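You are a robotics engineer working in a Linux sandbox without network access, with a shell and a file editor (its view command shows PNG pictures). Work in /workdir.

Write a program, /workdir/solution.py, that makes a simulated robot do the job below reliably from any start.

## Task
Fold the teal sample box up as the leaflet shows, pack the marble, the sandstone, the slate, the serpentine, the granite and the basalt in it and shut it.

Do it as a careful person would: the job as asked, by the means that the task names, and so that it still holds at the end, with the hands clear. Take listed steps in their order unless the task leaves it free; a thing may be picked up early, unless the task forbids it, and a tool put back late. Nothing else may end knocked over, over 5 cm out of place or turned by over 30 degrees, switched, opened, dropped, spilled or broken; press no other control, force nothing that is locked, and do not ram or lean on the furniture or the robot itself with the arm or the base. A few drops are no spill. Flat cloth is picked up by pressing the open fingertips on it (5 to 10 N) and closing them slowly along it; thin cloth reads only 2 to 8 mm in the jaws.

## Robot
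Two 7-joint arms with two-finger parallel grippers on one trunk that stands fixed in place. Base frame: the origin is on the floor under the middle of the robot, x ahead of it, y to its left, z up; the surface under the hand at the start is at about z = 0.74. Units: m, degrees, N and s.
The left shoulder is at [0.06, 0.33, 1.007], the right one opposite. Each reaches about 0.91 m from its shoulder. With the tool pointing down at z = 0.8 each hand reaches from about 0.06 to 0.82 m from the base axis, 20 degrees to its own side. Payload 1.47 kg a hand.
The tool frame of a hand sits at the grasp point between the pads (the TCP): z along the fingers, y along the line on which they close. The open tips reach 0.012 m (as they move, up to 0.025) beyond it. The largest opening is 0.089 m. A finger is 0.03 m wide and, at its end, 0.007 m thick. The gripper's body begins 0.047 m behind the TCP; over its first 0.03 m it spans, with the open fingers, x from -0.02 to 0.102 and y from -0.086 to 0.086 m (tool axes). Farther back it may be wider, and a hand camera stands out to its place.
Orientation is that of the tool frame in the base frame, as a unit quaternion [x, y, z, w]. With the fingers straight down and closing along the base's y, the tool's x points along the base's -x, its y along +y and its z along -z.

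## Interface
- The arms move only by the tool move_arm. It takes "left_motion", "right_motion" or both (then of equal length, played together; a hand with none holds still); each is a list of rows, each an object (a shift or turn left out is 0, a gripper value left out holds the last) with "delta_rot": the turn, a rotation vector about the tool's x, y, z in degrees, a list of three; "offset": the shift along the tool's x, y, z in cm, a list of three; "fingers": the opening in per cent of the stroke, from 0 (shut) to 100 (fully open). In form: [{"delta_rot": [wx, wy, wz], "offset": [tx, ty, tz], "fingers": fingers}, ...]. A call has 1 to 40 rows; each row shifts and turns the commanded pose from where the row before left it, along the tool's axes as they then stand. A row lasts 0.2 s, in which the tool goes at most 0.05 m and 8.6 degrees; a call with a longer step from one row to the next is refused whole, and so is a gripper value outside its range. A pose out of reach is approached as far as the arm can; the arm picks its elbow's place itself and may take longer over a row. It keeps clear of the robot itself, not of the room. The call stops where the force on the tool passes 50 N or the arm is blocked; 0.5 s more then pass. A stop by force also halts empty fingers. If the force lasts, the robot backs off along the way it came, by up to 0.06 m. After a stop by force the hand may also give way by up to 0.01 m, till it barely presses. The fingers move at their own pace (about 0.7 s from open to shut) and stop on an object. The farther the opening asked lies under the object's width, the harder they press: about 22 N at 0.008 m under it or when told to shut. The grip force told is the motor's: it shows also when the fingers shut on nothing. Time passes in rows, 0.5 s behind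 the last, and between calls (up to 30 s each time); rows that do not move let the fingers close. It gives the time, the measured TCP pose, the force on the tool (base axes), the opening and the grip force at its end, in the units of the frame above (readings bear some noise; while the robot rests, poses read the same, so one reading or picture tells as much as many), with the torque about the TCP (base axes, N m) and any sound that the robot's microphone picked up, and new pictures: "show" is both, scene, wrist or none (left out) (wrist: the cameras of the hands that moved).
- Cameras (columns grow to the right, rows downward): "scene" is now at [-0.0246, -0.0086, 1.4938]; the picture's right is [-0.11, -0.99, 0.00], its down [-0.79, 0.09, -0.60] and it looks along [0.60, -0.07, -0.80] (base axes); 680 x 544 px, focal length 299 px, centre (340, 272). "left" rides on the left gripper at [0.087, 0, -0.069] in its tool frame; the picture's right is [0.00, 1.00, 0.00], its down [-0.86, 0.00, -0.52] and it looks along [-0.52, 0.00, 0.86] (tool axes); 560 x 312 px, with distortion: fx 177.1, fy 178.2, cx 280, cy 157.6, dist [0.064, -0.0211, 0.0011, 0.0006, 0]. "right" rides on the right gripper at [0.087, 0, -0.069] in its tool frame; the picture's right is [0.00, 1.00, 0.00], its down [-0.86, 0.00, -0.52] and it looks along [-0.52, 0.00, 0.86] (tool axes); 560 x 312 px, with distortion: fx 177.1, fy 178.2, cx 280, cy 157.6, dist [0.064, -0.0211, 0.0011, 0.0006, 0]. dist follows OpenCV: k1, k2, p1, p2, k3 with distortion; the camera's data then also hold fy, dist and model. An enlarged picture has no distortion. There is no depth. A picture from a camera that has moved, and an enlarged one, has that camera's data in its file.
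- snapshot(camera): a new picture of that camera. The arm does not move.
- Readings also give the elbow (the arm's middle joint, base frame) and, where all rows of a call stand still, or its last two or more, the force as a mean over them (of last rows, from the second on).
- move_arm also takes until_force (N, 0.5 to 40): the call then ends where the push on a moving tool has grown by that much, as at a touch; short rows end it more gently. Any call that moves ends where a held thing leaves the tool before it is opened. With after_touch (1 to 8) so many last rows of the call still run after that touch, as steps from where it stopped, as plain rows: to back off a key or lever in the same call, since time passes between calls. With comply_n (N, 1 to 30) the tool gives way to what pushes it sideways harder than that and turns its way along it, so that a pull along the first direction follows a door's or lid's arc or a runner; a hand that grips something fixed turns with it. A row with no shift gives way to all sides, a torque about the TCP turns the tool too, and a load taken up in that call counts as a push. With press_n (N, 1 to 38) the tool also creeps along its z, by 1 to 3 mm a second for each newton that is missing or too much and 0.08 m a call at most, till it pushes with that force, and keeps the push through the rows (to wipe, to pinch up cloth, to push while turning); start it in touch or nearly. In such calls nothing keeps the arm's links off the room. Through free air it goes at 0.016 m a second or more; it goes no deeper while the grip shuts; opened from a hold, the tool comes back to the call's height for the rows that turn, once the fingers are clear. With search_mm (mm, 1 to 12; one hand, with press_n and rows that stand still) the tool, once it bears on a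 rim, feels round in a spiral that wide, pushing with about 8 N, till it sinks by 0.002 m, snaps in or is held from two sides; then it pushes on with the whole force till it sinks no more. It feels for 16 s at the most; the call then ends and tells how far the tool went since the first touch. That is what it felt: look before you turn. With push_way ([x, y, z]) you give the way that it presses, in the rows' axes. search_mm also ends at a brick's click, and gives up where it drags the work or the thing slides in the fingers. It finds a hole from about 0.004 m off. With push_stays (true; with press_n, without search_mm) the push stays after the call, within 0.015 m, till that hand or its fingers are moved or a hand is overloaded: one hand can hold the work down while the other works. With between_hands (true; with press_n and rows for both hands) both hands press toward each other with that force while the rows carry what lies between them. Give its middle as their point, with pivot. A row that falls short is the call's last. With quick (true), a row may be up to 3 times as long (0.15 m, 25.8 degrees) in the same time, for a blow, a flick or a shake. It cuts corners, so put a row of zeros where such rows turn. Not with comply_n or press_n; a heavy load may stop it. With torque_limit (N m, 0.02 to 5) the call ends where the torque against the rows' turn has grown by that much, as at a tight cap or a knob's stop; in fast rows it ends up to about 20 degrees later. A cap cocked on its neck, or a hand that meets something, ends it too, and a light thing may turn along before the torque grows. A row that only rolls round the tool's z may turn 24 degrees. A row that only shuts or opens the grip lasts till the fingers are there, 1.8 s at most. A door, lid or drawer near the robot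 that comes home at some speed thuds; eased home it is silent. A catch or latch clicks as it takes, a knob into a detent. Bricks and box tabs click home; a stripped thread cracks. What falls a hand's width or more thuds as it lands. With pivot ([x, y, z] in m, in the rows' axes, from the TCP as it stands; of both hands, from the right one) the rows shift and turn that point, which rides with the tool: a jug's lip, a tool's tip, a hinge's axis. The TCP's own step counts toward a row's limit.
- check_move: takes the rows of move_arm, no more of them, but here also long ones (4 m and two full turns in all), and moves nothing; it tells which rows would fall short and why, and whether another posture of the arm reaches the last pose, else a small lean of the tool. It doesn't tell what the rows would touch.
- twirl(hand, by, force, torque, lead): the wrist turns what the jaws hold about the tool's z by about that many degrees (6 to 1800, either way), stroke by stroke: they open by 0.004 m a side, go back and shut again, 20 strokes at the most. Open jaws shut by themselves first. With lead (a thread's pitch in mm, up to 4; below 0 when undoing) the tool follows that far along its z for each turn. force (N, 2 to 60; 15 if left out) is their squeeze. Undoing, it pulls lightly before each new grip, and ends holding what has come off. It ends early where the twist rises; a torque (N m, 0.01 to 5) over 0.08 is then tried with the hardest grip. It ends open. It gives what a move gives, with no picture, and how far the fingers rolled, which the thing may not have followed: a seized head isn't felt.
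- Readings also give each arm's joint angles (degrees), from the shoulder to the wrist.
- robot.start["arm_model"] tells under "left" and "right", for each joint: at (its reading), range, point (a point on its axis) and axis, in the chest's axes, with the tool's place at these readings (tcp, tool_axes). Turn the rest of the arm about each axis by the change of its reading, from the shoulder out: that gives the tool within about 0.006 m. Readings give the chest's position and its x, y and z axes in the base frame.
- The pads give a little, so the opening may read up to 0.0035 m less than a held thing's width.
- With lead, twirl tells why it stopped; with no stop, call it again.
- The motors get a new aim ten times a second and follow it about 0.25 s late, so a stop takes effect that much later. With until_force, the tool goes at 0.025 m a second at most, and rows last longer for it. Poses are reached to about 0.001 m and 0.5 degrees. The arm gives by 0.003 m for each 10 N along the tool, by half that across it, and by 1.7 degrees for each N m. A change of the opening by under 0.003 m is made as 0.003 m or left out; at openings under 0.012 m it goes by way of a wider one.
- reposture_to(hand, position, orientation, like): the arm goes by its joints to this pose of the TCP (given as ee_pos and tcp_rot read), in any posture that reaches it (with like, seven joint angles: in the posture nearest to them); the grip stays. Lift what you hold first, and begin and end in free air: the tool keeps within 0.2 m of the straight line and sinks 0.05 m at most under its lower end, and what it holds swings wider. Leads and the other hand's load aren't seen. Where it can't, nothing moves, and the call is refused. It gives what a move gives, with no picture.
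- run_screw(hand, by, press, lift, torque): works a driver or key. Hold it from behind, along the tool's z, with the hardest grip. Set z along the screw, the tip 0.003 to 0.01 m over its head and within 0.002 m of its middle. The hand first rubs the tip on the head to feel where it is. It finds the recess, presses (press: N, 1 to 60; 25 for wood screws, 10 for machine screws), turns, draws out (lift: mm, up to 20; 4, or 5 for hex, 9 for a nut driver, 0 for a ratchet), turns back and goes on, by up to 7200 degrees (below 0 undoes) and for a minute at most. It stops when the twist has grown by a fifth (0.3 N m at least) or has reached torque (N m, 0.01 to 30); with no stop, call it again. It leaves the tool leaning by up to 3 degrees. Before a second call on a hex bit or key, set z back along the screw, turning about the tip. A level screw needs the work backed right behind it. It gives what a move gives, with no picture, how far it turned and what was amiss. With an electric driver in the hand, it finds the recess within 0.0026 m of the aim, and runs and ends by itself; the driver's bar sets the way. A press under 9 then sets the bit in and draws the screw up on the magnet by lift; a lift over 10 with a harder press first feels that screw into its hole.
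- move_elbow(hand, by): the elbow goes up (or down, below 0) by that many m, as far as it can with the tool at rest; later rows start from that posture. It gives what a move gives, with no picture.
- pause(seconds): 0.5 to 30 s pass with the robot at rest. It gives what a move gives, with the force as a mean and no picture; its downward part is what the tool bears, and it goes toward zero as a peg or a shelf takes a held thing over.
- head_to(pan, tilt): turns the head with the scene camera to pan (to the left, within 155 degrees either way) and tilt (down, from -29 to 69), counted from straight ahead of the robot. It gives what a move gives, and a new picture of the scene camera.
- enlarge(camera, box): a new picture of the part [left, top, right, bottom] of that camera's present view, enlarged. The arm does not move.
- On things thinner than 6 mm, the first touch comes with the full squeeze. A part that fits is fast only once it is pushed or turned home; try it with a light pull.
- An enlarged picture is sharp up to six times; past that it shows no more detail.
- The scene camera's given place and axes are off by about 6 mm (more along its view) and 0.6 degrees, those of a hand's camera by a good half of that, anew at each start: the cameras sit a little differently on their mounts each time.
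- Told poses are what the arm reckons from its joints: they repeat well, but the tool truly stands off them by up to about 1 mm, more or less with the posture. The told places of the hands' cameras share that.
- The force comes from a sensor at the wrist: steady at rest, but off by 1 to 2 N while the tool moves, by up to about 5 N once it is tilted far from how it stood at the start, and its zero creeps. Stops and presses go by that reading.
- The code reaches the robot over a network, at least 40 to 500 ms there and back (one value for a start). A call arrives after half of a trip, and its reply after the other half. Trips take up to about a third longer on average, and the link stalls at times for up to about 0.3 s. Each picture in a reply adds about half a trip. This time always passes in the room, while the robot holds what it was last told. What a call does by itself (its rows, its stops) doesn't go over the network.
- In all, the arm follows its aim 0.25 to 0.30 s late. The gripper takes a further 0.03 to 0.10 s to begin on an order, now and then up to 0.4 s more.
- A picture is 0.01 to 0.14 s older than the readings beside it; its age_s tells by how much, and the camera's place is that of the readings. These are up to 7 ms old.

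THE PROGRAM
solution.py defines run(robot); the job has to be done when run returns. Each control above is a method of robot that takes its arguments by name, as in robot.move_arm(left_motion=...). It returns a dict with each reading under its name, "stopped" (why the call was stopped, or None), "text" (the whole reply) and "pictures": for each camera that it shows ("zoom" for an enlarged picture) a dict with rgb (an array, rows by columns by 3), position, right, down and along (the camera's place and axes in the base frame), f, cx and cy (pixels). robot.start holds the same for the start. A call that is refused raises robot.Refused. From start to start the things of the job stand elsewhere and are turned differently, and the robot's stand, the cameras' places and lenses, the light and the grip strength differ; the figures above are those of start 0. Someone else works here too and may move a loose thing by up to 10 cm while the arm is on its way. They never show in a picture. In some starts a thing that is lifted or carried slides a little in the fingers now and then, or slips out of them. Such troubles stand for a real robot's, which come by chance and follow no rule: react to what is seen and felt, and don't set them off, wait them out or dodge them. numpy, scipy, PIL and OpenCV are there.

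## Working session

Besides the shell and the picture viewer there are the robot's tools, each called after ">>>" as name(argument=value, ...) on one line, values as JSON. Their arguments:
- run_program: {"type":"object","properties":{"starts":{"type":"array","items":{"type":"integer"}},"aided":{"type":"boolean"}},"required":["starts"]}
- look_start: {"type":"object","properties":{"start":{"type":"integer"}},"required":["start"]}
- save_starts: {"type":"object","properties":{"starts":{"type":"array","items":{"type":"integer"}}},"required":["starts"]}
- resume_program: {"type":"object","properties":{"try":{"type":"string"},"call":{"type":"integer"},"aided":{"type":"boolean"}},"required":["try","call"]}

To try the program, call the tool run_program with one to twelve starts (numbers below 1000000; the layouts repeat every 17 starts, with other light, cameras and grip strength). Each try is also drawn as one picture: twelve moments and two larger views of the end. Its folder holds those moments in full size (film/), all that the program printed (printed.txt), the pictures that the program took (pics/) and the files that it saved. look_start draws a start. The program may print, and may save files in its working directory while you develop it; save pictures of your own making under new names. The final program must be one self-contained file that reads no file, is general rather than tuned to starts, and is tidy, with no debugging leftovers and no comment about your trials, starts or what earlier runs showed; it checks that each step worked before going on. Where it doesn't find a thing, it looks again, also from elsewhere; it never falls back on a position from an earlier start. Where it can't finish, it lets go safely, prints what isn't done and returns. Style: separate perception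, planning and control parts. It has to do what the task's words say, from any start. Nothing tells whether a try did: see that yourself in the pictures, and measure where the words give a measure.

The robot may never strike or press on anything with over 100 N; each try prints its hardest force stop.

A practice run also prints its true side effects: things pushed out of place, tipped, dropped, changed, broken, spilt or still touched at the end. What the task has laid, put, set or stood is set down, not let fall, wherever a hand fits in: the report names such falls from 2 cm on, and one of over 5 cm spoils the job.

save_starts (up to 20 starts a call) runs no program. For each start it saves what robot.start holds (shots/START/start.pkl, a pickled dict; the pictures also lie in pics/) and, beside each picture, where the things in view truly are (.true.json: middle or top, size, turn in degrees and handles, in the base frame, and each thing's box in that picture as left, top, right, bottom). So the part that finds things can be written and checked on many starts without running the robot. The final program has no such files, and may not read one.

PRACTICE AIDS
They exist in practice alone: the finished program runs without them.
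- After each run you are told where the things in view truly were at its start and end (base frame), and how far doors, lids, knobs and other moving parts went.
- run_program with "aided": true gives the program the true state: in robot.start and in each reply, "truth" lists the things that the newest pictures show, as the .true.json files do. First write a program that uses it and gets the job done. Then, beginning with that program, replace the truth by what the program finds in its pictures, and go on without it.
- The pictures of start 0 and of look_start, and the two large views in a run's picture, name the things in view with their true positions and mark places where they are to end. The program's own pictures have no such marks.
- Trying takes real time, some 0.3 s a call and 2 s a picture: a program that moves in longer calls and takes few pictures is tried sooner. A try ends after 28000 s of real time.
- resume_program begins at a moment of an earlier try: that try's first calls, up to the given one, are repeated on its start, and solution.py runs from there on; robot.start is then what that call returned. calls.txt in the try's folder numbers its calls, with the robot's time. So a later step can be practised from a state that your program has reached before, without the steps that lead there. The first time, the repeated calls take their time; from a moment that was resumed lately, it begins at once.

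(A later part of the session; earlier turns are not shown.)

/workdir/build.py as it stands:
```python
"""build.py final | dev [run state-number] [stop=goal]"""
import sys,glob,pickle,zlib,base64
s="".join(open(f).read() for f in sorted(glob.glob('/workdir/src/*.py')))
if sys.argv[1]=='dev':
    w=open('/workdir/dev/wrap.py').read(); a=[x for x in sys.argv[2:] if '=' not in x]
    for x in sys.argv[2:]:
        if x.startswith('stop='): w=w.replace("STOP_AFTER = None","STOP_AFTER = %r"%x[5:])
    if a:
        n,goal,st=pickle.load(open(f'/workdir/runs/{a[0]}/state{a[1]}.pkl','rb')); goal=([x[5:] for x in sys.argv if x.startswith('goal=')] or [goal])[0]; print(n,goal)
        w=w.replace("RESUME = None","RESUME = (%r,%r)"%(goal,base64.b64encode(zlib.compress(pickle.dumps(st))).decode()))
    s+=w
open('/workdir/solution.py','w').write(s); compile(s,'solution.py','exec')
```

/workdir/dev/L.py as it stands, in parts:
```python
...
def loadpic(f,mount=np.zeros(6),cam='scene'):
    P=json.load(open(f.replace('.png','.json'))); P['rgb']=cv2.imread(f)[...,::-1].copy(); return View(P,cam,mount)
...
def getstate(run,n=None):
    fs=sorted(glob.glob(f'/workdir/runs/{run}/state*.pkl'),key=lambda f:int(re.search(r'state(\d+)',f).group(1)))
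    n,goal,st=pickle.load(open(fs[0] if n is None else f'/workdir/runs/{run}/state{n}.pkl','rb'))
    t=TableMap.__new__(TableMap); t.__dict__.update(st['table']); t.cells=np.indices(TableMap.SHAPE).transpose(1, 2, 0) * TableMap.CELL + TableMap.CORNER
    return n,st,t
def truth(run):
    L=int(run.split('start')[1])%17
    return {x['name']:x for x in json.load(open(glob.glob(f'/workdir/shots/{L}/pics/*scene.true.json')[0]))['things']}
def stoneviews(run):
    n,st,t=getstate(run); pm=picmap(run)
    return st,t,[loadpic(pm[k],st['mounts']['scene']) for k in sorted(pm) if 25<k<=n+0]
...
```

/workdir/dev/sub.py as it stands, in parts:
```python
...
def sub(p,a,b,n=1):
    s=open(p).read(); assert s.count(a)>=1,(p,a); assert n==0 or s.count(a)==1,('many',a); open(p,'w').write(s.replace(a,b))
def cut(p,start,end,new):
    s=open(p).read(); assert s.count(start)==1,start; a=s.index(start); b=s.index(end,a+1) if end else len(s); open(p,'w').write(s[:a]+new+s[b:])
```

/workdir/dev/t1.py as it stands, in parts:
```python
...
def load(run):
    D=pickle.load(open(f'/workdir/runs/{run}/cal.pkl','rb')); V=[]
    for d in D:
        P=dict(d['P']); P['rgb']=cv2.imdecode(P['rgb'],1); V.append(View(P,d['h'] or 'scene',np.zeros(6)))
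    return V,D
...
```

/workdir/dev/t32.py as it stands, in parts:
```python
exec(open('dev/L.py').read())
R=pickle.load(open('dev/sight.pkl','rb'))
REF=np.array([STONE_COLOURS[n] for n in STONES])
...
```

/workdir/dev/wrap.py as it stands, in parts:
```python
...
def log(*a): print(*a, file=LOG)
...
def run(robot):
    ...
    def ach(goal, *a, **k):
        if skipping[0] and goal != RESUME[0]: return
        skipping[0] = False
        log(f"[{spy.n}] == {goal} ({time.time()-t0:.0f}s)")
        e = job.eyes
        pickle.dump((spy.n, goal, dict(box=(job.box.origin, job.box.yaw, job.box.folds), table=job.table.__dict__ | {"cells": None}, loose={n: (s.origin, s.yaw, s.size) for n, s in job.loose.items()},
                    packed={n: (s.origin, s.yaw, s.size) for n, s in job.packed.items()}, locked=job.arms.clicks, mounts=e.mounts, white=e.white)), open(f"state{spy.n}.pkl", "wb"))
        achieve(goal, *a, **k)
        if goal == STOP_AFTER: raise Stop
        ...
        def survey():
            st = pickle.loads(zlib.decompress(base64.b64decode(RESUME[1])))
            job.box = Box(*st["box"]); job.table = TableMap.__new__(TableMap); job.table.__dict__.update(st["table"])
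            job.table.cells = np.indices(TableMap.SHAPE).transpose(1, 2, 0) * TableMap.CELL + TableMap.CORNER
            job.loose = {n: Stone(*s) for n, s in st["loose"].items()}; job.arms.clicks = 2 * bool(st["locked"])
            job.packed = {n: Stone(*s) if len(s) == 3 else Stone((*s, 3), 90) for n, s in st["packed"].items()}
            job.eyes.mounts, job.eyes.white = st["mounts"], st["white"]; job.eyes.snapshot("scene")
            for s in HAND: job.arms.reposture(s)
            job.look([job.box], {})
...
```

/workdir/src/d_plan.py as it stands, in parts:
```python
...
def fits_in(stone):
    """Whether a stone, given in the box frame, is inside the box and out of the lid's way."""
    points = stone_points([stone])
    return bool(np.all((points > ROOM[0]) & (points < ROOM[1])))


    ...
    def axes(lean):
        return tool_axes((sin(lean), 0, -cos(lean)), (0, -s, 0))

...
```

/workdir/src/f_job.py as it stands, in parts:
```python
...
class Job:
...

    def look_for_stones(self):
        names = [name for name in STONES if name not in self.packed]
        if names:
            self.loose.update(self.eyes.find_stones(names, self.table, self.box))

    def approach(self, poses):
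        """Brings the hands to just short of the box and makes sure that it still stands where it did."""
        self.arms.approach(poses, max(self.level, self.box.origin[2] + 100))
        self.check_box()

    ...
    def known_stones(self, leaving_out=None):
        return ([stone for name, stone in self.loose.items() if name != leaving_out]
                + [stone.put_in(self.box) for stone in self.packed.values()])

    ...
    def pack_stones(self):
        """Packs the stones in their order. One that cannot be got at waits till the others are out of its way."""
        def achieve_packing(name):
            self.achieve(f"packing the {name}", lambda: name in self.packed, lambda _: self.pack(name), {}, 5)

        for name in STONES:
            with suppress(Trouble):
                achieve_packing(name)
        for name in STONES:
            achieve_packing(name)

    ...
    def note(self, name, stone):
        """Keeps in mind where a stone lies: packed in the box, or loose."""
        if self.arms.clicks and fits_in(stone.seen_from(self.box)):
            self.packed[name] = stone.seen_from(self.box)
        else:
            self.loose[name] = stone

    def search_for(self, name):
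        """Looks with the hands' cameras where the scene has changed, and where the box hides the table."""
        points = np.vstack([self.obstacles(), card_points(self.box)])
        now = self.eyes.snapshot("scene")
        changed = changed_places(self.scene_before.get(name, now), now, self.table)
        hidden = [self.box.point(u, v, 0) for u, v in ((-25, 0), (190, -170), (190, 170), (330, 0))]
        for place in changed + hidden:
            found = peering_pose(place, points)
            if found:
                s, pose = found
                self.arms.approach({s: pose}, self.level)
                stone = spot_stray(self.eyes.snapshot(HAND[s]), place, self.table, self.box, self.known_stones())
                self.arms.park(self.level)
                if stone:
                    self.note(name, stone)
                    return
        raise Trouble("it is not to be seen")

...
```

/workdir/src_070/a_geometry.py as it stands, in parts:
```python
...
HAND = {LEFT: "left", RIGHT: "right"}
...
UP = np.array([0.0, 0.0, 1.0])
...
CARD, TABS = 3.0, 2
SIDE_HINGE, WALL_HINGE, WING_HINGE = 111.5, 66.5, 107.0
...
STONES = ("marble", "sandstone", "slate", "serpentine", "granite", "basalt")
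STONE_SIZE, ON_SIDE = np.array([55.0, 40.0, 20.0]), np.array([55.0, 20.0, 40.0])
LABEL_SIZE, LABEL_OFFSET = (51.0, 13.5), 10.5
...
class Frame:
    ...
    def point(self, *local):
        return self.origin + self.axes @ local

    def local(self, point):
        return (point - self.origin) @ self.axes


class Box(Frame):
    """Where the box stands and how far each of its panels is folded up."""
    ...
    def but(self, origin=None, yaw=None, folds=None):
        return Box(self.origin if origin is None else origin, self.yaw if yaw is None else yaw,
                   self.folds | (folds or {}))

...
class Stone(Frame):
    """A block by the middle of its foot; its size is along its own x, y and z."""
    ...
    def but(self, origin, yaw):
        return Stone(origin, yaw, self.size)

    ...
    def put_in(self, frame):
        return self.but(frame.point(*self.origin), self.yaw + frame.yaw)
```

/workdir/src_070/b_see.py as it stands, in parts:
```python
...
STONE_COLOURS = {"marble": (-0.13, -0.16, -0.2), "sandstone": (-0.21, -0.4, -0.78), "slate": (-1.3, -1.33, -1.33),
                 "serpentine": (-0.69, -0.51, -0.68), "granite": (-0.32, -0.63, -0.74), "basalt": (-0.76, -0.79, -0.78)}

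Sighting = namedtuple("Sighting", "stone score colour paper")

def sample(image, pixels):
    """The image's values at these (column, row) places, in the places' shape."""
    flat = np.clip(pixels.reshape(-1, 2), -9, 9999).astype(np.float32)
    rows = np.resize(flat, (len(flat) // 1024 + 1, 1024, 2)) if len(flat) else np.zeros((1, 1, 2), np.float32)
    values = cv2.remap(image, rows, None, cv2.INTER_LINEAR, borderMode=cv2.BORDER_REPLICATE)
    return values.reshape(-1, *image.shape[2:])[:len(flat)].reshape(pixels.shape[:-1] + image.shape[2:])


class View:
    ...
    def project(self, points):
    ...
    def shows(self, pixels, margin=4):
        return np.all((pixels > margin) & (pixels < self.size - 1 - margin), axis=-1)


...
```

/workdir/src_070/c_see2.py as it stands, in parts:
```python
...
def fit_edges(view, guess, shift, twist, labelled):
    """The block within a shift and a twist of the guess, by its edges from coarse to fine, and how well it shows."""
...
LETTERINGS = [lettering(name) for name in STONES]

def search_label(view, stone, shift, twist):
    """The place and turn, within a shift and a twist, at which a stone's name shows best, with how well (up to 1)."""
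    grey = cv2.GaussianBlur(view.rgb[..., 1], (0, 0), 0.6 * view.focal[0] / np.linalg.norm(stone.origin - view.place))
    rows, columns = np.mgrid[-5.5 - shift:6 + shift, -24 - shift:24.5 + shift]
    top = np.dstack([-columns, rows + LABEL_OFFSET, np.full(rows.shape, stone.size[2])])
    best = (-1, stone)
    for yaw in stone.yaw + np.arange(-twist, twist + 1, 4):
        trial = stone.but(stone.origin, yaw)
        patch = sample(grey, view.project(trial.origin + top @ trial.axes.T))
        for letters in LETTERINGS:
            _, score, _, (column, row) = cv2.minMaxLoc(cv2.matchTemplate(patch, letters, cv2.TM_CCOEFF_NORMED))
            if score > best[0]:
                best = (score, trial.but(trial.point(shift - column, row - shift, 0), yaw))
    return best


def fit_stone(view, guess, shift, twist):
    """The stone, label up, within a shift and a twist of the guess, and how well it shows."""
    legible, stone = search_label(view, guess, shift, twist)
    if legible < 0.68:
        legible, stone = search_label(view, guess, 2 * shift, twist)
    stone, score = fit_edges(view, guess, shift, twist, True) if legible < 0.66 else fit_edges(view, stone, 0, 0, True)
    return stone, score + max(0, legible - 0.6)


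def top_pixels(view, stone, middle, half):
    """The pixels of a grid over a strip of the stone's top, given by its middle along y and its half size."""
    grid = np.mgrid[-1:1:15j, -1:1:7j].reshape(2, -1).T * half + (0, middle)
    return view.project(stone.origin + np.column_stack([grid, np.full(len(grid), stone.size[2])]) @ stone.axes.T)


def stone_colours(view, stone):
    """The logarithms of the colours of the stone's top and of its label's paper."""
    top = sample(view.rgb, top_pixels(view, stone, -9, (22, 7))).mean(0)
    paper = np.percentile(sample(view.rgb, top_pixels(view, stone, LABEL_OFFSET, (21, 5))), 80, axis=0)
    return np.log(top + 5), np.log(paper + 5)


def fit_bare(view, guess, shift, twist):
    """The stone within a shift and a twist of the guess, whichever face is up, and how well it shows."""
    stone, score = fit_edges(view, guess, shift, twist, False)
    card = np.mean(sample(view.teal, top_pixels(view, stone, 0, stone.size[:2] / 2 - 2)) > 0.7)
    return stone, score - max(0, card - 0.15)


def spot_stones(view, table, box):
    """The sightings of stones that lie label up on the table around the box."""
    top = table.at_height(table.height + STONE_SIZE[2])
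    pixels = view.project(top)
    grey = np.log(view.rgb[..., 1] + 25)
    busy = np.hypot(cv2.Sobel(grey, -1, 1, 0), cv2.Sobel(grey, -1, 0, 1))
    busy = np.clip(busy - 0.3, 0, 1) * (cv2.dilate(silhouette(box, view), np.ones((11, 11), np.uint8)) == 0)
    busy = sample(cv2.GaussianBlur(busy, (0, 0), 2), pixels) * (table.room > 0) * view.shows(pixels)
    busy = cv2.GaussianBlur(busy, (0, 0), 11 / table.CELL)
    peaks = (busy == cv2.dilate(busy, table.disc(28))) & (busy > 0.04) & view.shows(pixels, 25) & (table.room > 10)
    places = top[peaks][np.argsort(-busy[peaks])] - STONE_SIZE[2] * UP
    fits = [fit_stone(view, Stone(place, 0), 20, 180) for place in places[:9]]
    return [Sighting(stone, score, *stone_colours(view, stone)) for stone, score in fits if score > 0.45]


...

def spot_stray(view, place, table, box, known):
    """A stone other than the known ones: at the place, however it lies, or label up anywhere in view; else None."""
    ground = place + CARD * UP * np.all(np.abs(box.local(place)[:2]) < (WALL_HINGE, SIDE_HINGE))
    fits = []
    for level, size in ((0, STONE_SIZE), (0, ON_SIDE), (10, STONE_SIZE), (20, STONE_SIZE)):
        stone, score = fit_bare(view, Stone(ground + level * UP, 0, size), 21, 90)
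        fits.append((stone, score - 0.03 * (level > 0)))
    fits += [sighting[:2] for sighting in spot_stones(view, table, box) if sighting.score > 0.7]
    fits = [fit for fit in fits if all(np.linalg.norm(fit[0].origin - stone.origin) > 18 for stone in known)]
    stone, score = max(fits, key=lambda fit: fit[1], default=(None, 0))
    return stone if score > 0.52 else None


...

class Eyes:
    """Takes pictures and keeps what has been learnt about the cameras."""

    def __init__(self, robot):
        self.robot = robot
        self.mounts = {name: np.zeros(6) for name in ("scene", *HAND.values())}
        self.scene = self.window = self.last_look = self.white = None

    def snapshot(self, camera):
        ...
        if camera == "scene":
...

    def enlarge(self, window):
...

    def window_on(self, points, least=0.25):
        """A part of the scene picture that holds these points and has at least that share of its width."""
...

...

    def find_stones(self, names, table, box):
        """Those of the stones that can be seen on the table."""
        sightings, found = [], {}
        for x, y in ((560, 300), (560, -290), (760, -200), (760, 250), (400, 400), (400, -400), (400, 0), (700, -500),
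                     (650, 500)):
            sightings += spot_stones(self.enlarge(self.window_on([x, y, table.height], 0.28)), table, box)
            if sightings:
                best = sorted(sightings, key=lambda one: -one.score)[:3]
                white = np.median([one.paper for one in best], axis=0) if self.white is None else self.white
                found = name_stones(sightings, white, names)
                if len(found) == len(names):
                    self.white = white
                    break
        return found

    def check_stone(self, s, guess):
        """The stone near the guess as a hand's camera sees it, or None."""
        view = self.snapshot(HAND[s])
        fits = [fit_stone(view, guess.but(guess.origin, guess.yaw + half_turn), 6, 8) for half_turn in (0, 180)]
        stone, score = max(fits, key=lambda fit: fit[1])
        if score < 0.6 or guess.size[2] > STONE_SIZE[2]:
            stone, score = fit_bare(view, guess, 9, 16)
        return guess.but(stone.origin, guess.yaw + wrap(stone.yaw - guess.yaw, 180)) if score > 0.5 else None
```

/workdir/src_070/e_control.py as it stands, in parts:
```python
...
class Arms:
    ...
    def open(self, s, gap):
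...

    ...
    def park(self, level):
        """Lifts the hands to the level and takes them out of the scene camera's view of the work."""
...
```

```bash
cd /workdir && cp -r src src_081 && cat dev/sub.py && cat > /tmp/e.py <<'E'
exec(open('dev/sub.py').read())
sub(B,'Sighting = namedtuple("Sighting", "stone score colour paper")','Sighting = namedtuple("Sighting", "stone score likeness")')
cut(C,'def search_label(','def top_pixels(','''def search_label(view, stone, shift, twist):
    """The place and turn, within a shift and a twist, at which a name shows best, and how well each does (up to 1)."""
    grey = cv2.GaussianBlur(view.rgb[..., 1], (0, 0), 0.6 * view.focal[0] / np.linalg.norm(stone.origin - view.place))
    rows, columns = np.mgrid[-5.5 - shift:6 + shift, -24 - shift:24.5 + shift]
    top = np.dstack([-columns, rows + LABEL_OFFSET, np.full(rows.shape, stone.size[2])])
    best, scores = stone, np.full(len(STONES), -1.0)
    for yaw in stone.yaw + np.arange(-twist, twist + 1, 4):
        trial = stone.but(stone.origin, yaw)
        patch = sample(grey, view.project(trial.origin + top @ trial.axes.T))
        for index, letters in enumerate(LETTERINGS):
            _, score, _, (column, row) = cv2.minMaxLoc(cv2.matchTemplate(patch, letters, cv2.TM_CCOEFF_NORMED))
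            if score > scores.max():
                best = trial.but(trial.point(shift - column, row - shift, 0), yaw)
            scores[index] = max(scores[index], score)
    return best, scores


def fit_stone(view, guess, shift, twist):
    """The stone, label up, within a shift and a twist of the guess, and how well it shows."""
    stone, scores = search_label(view, guess, shift, twist)
    if scores.max() < 0.68:
        stone, scores = search_label(view, guess, 2 * shift, twist)
    legible = scores.max()
    stone, score = fit_edges(view, guess, shift, twist, True) if legible < 0.66 else fit_edges(view, stone, 0, 0, True)
    return stone, score + max(0, legible - 0.6)


''')
cut(C,'def stone_colours(','def fit_bare(','''def likeness(view, stone):
    """How like each of the stones this one looks, by the name on its label and by its colour."""
    top = sample(view.rgb, top_pixels(view, stone, -9, (22, 7))).mean(0)
    paper = np.percentile(sample(view.rgb, top_pixels(view, stone, LABEL_OFFSET, (21, 5))), 80, axis=0)
    misfit = np.log((top + 5) / (paper + 5)) - [STONE_COLOURS[name] for name in STONES]
    return search_label(view, stone, 3, 0)[1] - 0.3 * np.linalg.norm(misfit, axis=1)


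''')
sub(C,'''    return [Sighting(stone, score, *stone_colours(view, stone)) for stone, score in fits if score > 0.45]''',
'''    return [Sighting(stone, score, likeness(view, stone)) for stone, score in fits if score > 0.45]''')
cut(C,'def spot_stray(','class Eyes:','''def spot_stray(view, place, box, known):
    """A stone other than the known ones that lies at the place, with any face up and on anything; else None."""
    ground = place + CARD * UP * np.all(np.abs(box.local(place)[:2]) < (WALL_HINGE, SIDE_HINGE))
    fits = []
    for level, size in ((0, STONE_SIZE), (0, ON_SIDE), (10, STONE_SIZE), (20, STONE_SIZE)):
        stone, score = fit_bare(view, Stone(ground + level * UP, 0, size), 21, 90)
        fits.append((stone, score - 0.03 * (level > 0)))
    explained = []
    for stone, score in sorted(fits, key=lambda fit: -fit[1]):
        if any(np.linalg.norm(stone.origin - other.origin) < 18 for other in known):
            explained.append(stone)
        elif score > 0.52 and all(np.linalg.norm((stone.origin - other.origin)[:2]) > 18 for other in explained):
            return stone
    return None


def name_stones(sightings):
    """Tells which stones the sightings are, leaving out those that are too faint or like none."""
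    distinct = []
    for sighting in sorted(sightings, key=lambda one: -one.score):
        if all(np.linalg.norm(sighting.stone.origin - other.stone.origin) > 30 for other in distinct):
            distinct.append(sighting)
    merits = np.reshape([one.likeness + min(one.score, 0.8) / 2 - 0.75 for one in distinct], (-1, len(STONES)))
    rows, columns = linear_sum_assignment(np.maximum(merits, 0), maximize=True)
    return {STONES[column]: distinct[row].stone for row, column in zip(rows, columns) if merits[row, column] > 0}


''')
sub(C,'self.scene = self.window = self.last_look = self.white = None','self.scene = self.window = self.last_look = None')
cut(C,'    def find_stones(','    def check_stone(','''    def find_stones(self, names, table, box):
        """The stones that can be seen on the table, searched till these are among them."""
        sightings = []
        for x, y in ((560, 300), (560, -290), (760, -200), (760, 250), (400, 400), (400, -400), (400, 0), (700, -500),
                     (650, 500)):
            if not set(names) <= set(name_stones(sightings)):
                sightings += spot_stones(self.enlarge(self.window_on([x, y, table.height], 0.28)), table, box)
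        return name_stones(sightings)

''')
cut(F,'    def look_for_stones(','    def approach(','''    def look_for_stones(self, names=None):
        """Looks over the table for these stones, or else for those that are not yet packed."""
        names = names or [name for name in STONES if name not in self.packed]
        for name, stone in self.eyes.find_stones(names, self.table, self.box).items():
            self.note(name, stone)

''')
sub(F,'''        """Packs the stones in their order. One that cannot be got at waits till the others are out of its way."""''',
'''        """Packs the stones in their order, and then any that could not be got at or is still seen on the table."""''')
sub(F,'''                achieve_packing(name)
        for name in STONES:
''','''                achieve_packing(name)
        self.look_for_stones(STONES)
        for name in STONES:
''')
sub(F,'''        if self.arms.clicks and fits_in(''','''        self.packed.pop(name, None)
        self.loose.pop(name, None)
        if self.arms.clicks and fits_in(''')
sub(F,'''                stone = spot_stray(self.eyes.snapshot(HAND[s]), place, self.table, self.box, self.known_stones())
                self.arms.park(self.level)
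''','''                view = self.eyes.snapshot(HAND[s])
                self.arms.park(self.level)
                stone = name_stones(spot_stones(view, self.table, self.box)).get(name)
                if stone is None and name in self.scene_before:
                    stone = spot_stray(view, place, self.box, self.known_stones())
''')
E
python3 /tmp/e.py && python3 dev/lint.py; sed -i 's/, white=e.white))/))/; s/job.eyes.mounts, job.eyes.white = st\["mounts"\], st\["white"\]/job.eyes.mounts = st["mounts"]/' dev/wrap.py; grep -n white dev/wrap.py src/*.py; grep -n "^STONES" src/a_geometry.py; ls runs/081_start1039/pics/*left.png runs/081_start1039/pics/*right.png | tail -20; grep -n "" runs/081_start1039/log.txt | sed -n '/packing the basalt (731/,/packing the marble (737/p' | cut -c1-200
```

```text
A,B,C,D,E_,F=['/workdir/src/'+n for n in ('a_geometry.py','b_see.py','c_see2.py','d_plan.py','e_control.py','f_job.py')]
def sub(p,a,b,n=1):
    s=open(p).read(); assert s.count(a)>=1,(p,a); assert n==0 or s.count(a)==1,('many',a); open(p,'w').write(s.replace(a,b))
def cut(p,start,end,new):
    s=open(p).read(); assert s.count(start)==1,start; a=s.index(start); b=s.index(end,a+1) if end else len(s); open(p,'w').write(s[:a]+new+s[b:])
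1960 lines
33:STONES = ("marble", "sandstone", "slate", "serpentine", "granite", "basalt")
runs/081_start1039/pics/022_right.png
runs/081_start1039/pics/025_right.png
runs/081_start1039/pics/363_left.png
runs/081_start1039/pics/374_left.png
runs/081_start1039/pics/391_left.png
runs/081_start1039/pics/396_right.png
runs/081_start1039/pics/402_right.png
runs/081_start1039/pics/413_right.png
runs/081_start1039/pics/430_left.png
runs/081_start1039/pics/435_right.png
runs/081_start1039/pics/440_left.png
runs/081_start1039/pics/446_left.png
runs/081_start1039/pics/457_left.png
runs/081_start1039/pics/473_right.png
runs/081_start1039/pics/484_right.png
runs/081_start1039/pics/500_left.png
runs/081_start1039/pics/511_left.png
runs/081_start1039/pics/527_left.png
runs/081_start1039/pics/593_right.png
runs/081_start1039/pics/616_right.png
298:[476] == packing the basalt (731s)
299:[478] move approach | l13 [-60.8   3.   97.2] F[0.  0.4 0.4] g88.8
300:[480] move park | l2 [-60.4   4.1 174.8] F[-0.6  0.4  0.4] g88.8
301:[481] move park | l11 [-18.9 456.  234.7] F[-0.3  0.3  0.1] g0.0
302:[482] CHECK noted basa[413.   10.4] [55. 40. 20.] [-18.9  -5.1  23. ] 89 True [None, None]
303:[483] LOOK (431.2,17.6,740.3,6.5) sup0.91 fw=91 wt=84 iw=93 bw=38 ls=89 lfe=90 lbe=94 rs=89 rfe=90 rbe=93
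304:[483] == packing the marble (737s)
```

```bash
cd /workdir && cat > dev/t33.py <<'E'
exec(open('dev/L.py').read())
from multiprocessing import Pool
def one(run):
    cv2.setNumThreads(1)
    st,t,views=stoneviews(run); box=Box(*st['box']); T=truth(run); S=[]
    for v in views[1:]: S+=spot_stones(v,t,box)
    f=name_stones(S)
    return run,{k[:4]:round(float(np.linalg.norm(np.array(T[k]['centre'][:2])*1000-s.origin[:2])),1) for k,s in f.items()}
R=pickle.load(open('dev/sight.pkl','rb'))
with Pool(2) as p:
    for run,e in p.map(one,[r for r in R if r>='058']):
        if len(e)<6 or max(e.values())>3.5: print(run,e)
run='081_start1039'
n,st,t=getstate(run,476); box=Box(*st['box'])
known=[Stone(*s).put_in(box) for s in st['packed'].values()]
v=loadpic(f'runs/{run}/pics/527_left.png',st['mounts']['left'],'left')
print('phantom',spot_stray(v,box.point(-25,0,0),box,known), {k:box.local(s.origin) for k,s in name_stones(spot_stones(v,t,box)).items()})
s=spot_stray(v,box.point(-25,0,0),box,known[:-1]); print('without granite known',s and box.local(s.origin))
for f,c in (('363_left','left'),('391_left','left'),('396_right','right'),('430_left','left'),('435_right','right'),('440_left','left'),('473_right','right'),('500_left','left')):
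    v=loadpic(f'runs/{run}/pics/{f}.png',st['mounts'][c],c); print(f,{k:s.origin[:2].round() for k,s in name_stones(spot_stones(v,t,box)).items()})
E
time python3 dev/t33.py
```

```text
phantom None {}
without granite known [-19.78  -4.29   3.  ]
363_left {'granite': array([407., 225.]), 'marble': array([475., 371.])}
391_left {'granite': array([407., 227.])}
396_right {'sandstone': array([ 599., -197.]), 'slate': array([ 418., -239.])}
430_left {'granite': array([406., 228.])}
435_right {'slate': array([ 418., -239.])}
440_left {'serpentine': array([574., 303.]), 'granite': array([403., 227.])}
473_right {}
500_left {'granite': array([405., 227.])}
real	1m1.740s
user	1m48.056s
sys	0m3.216s
```

```bash
cd /workdir && python3 build.py dev
```

```text
(no output)
```

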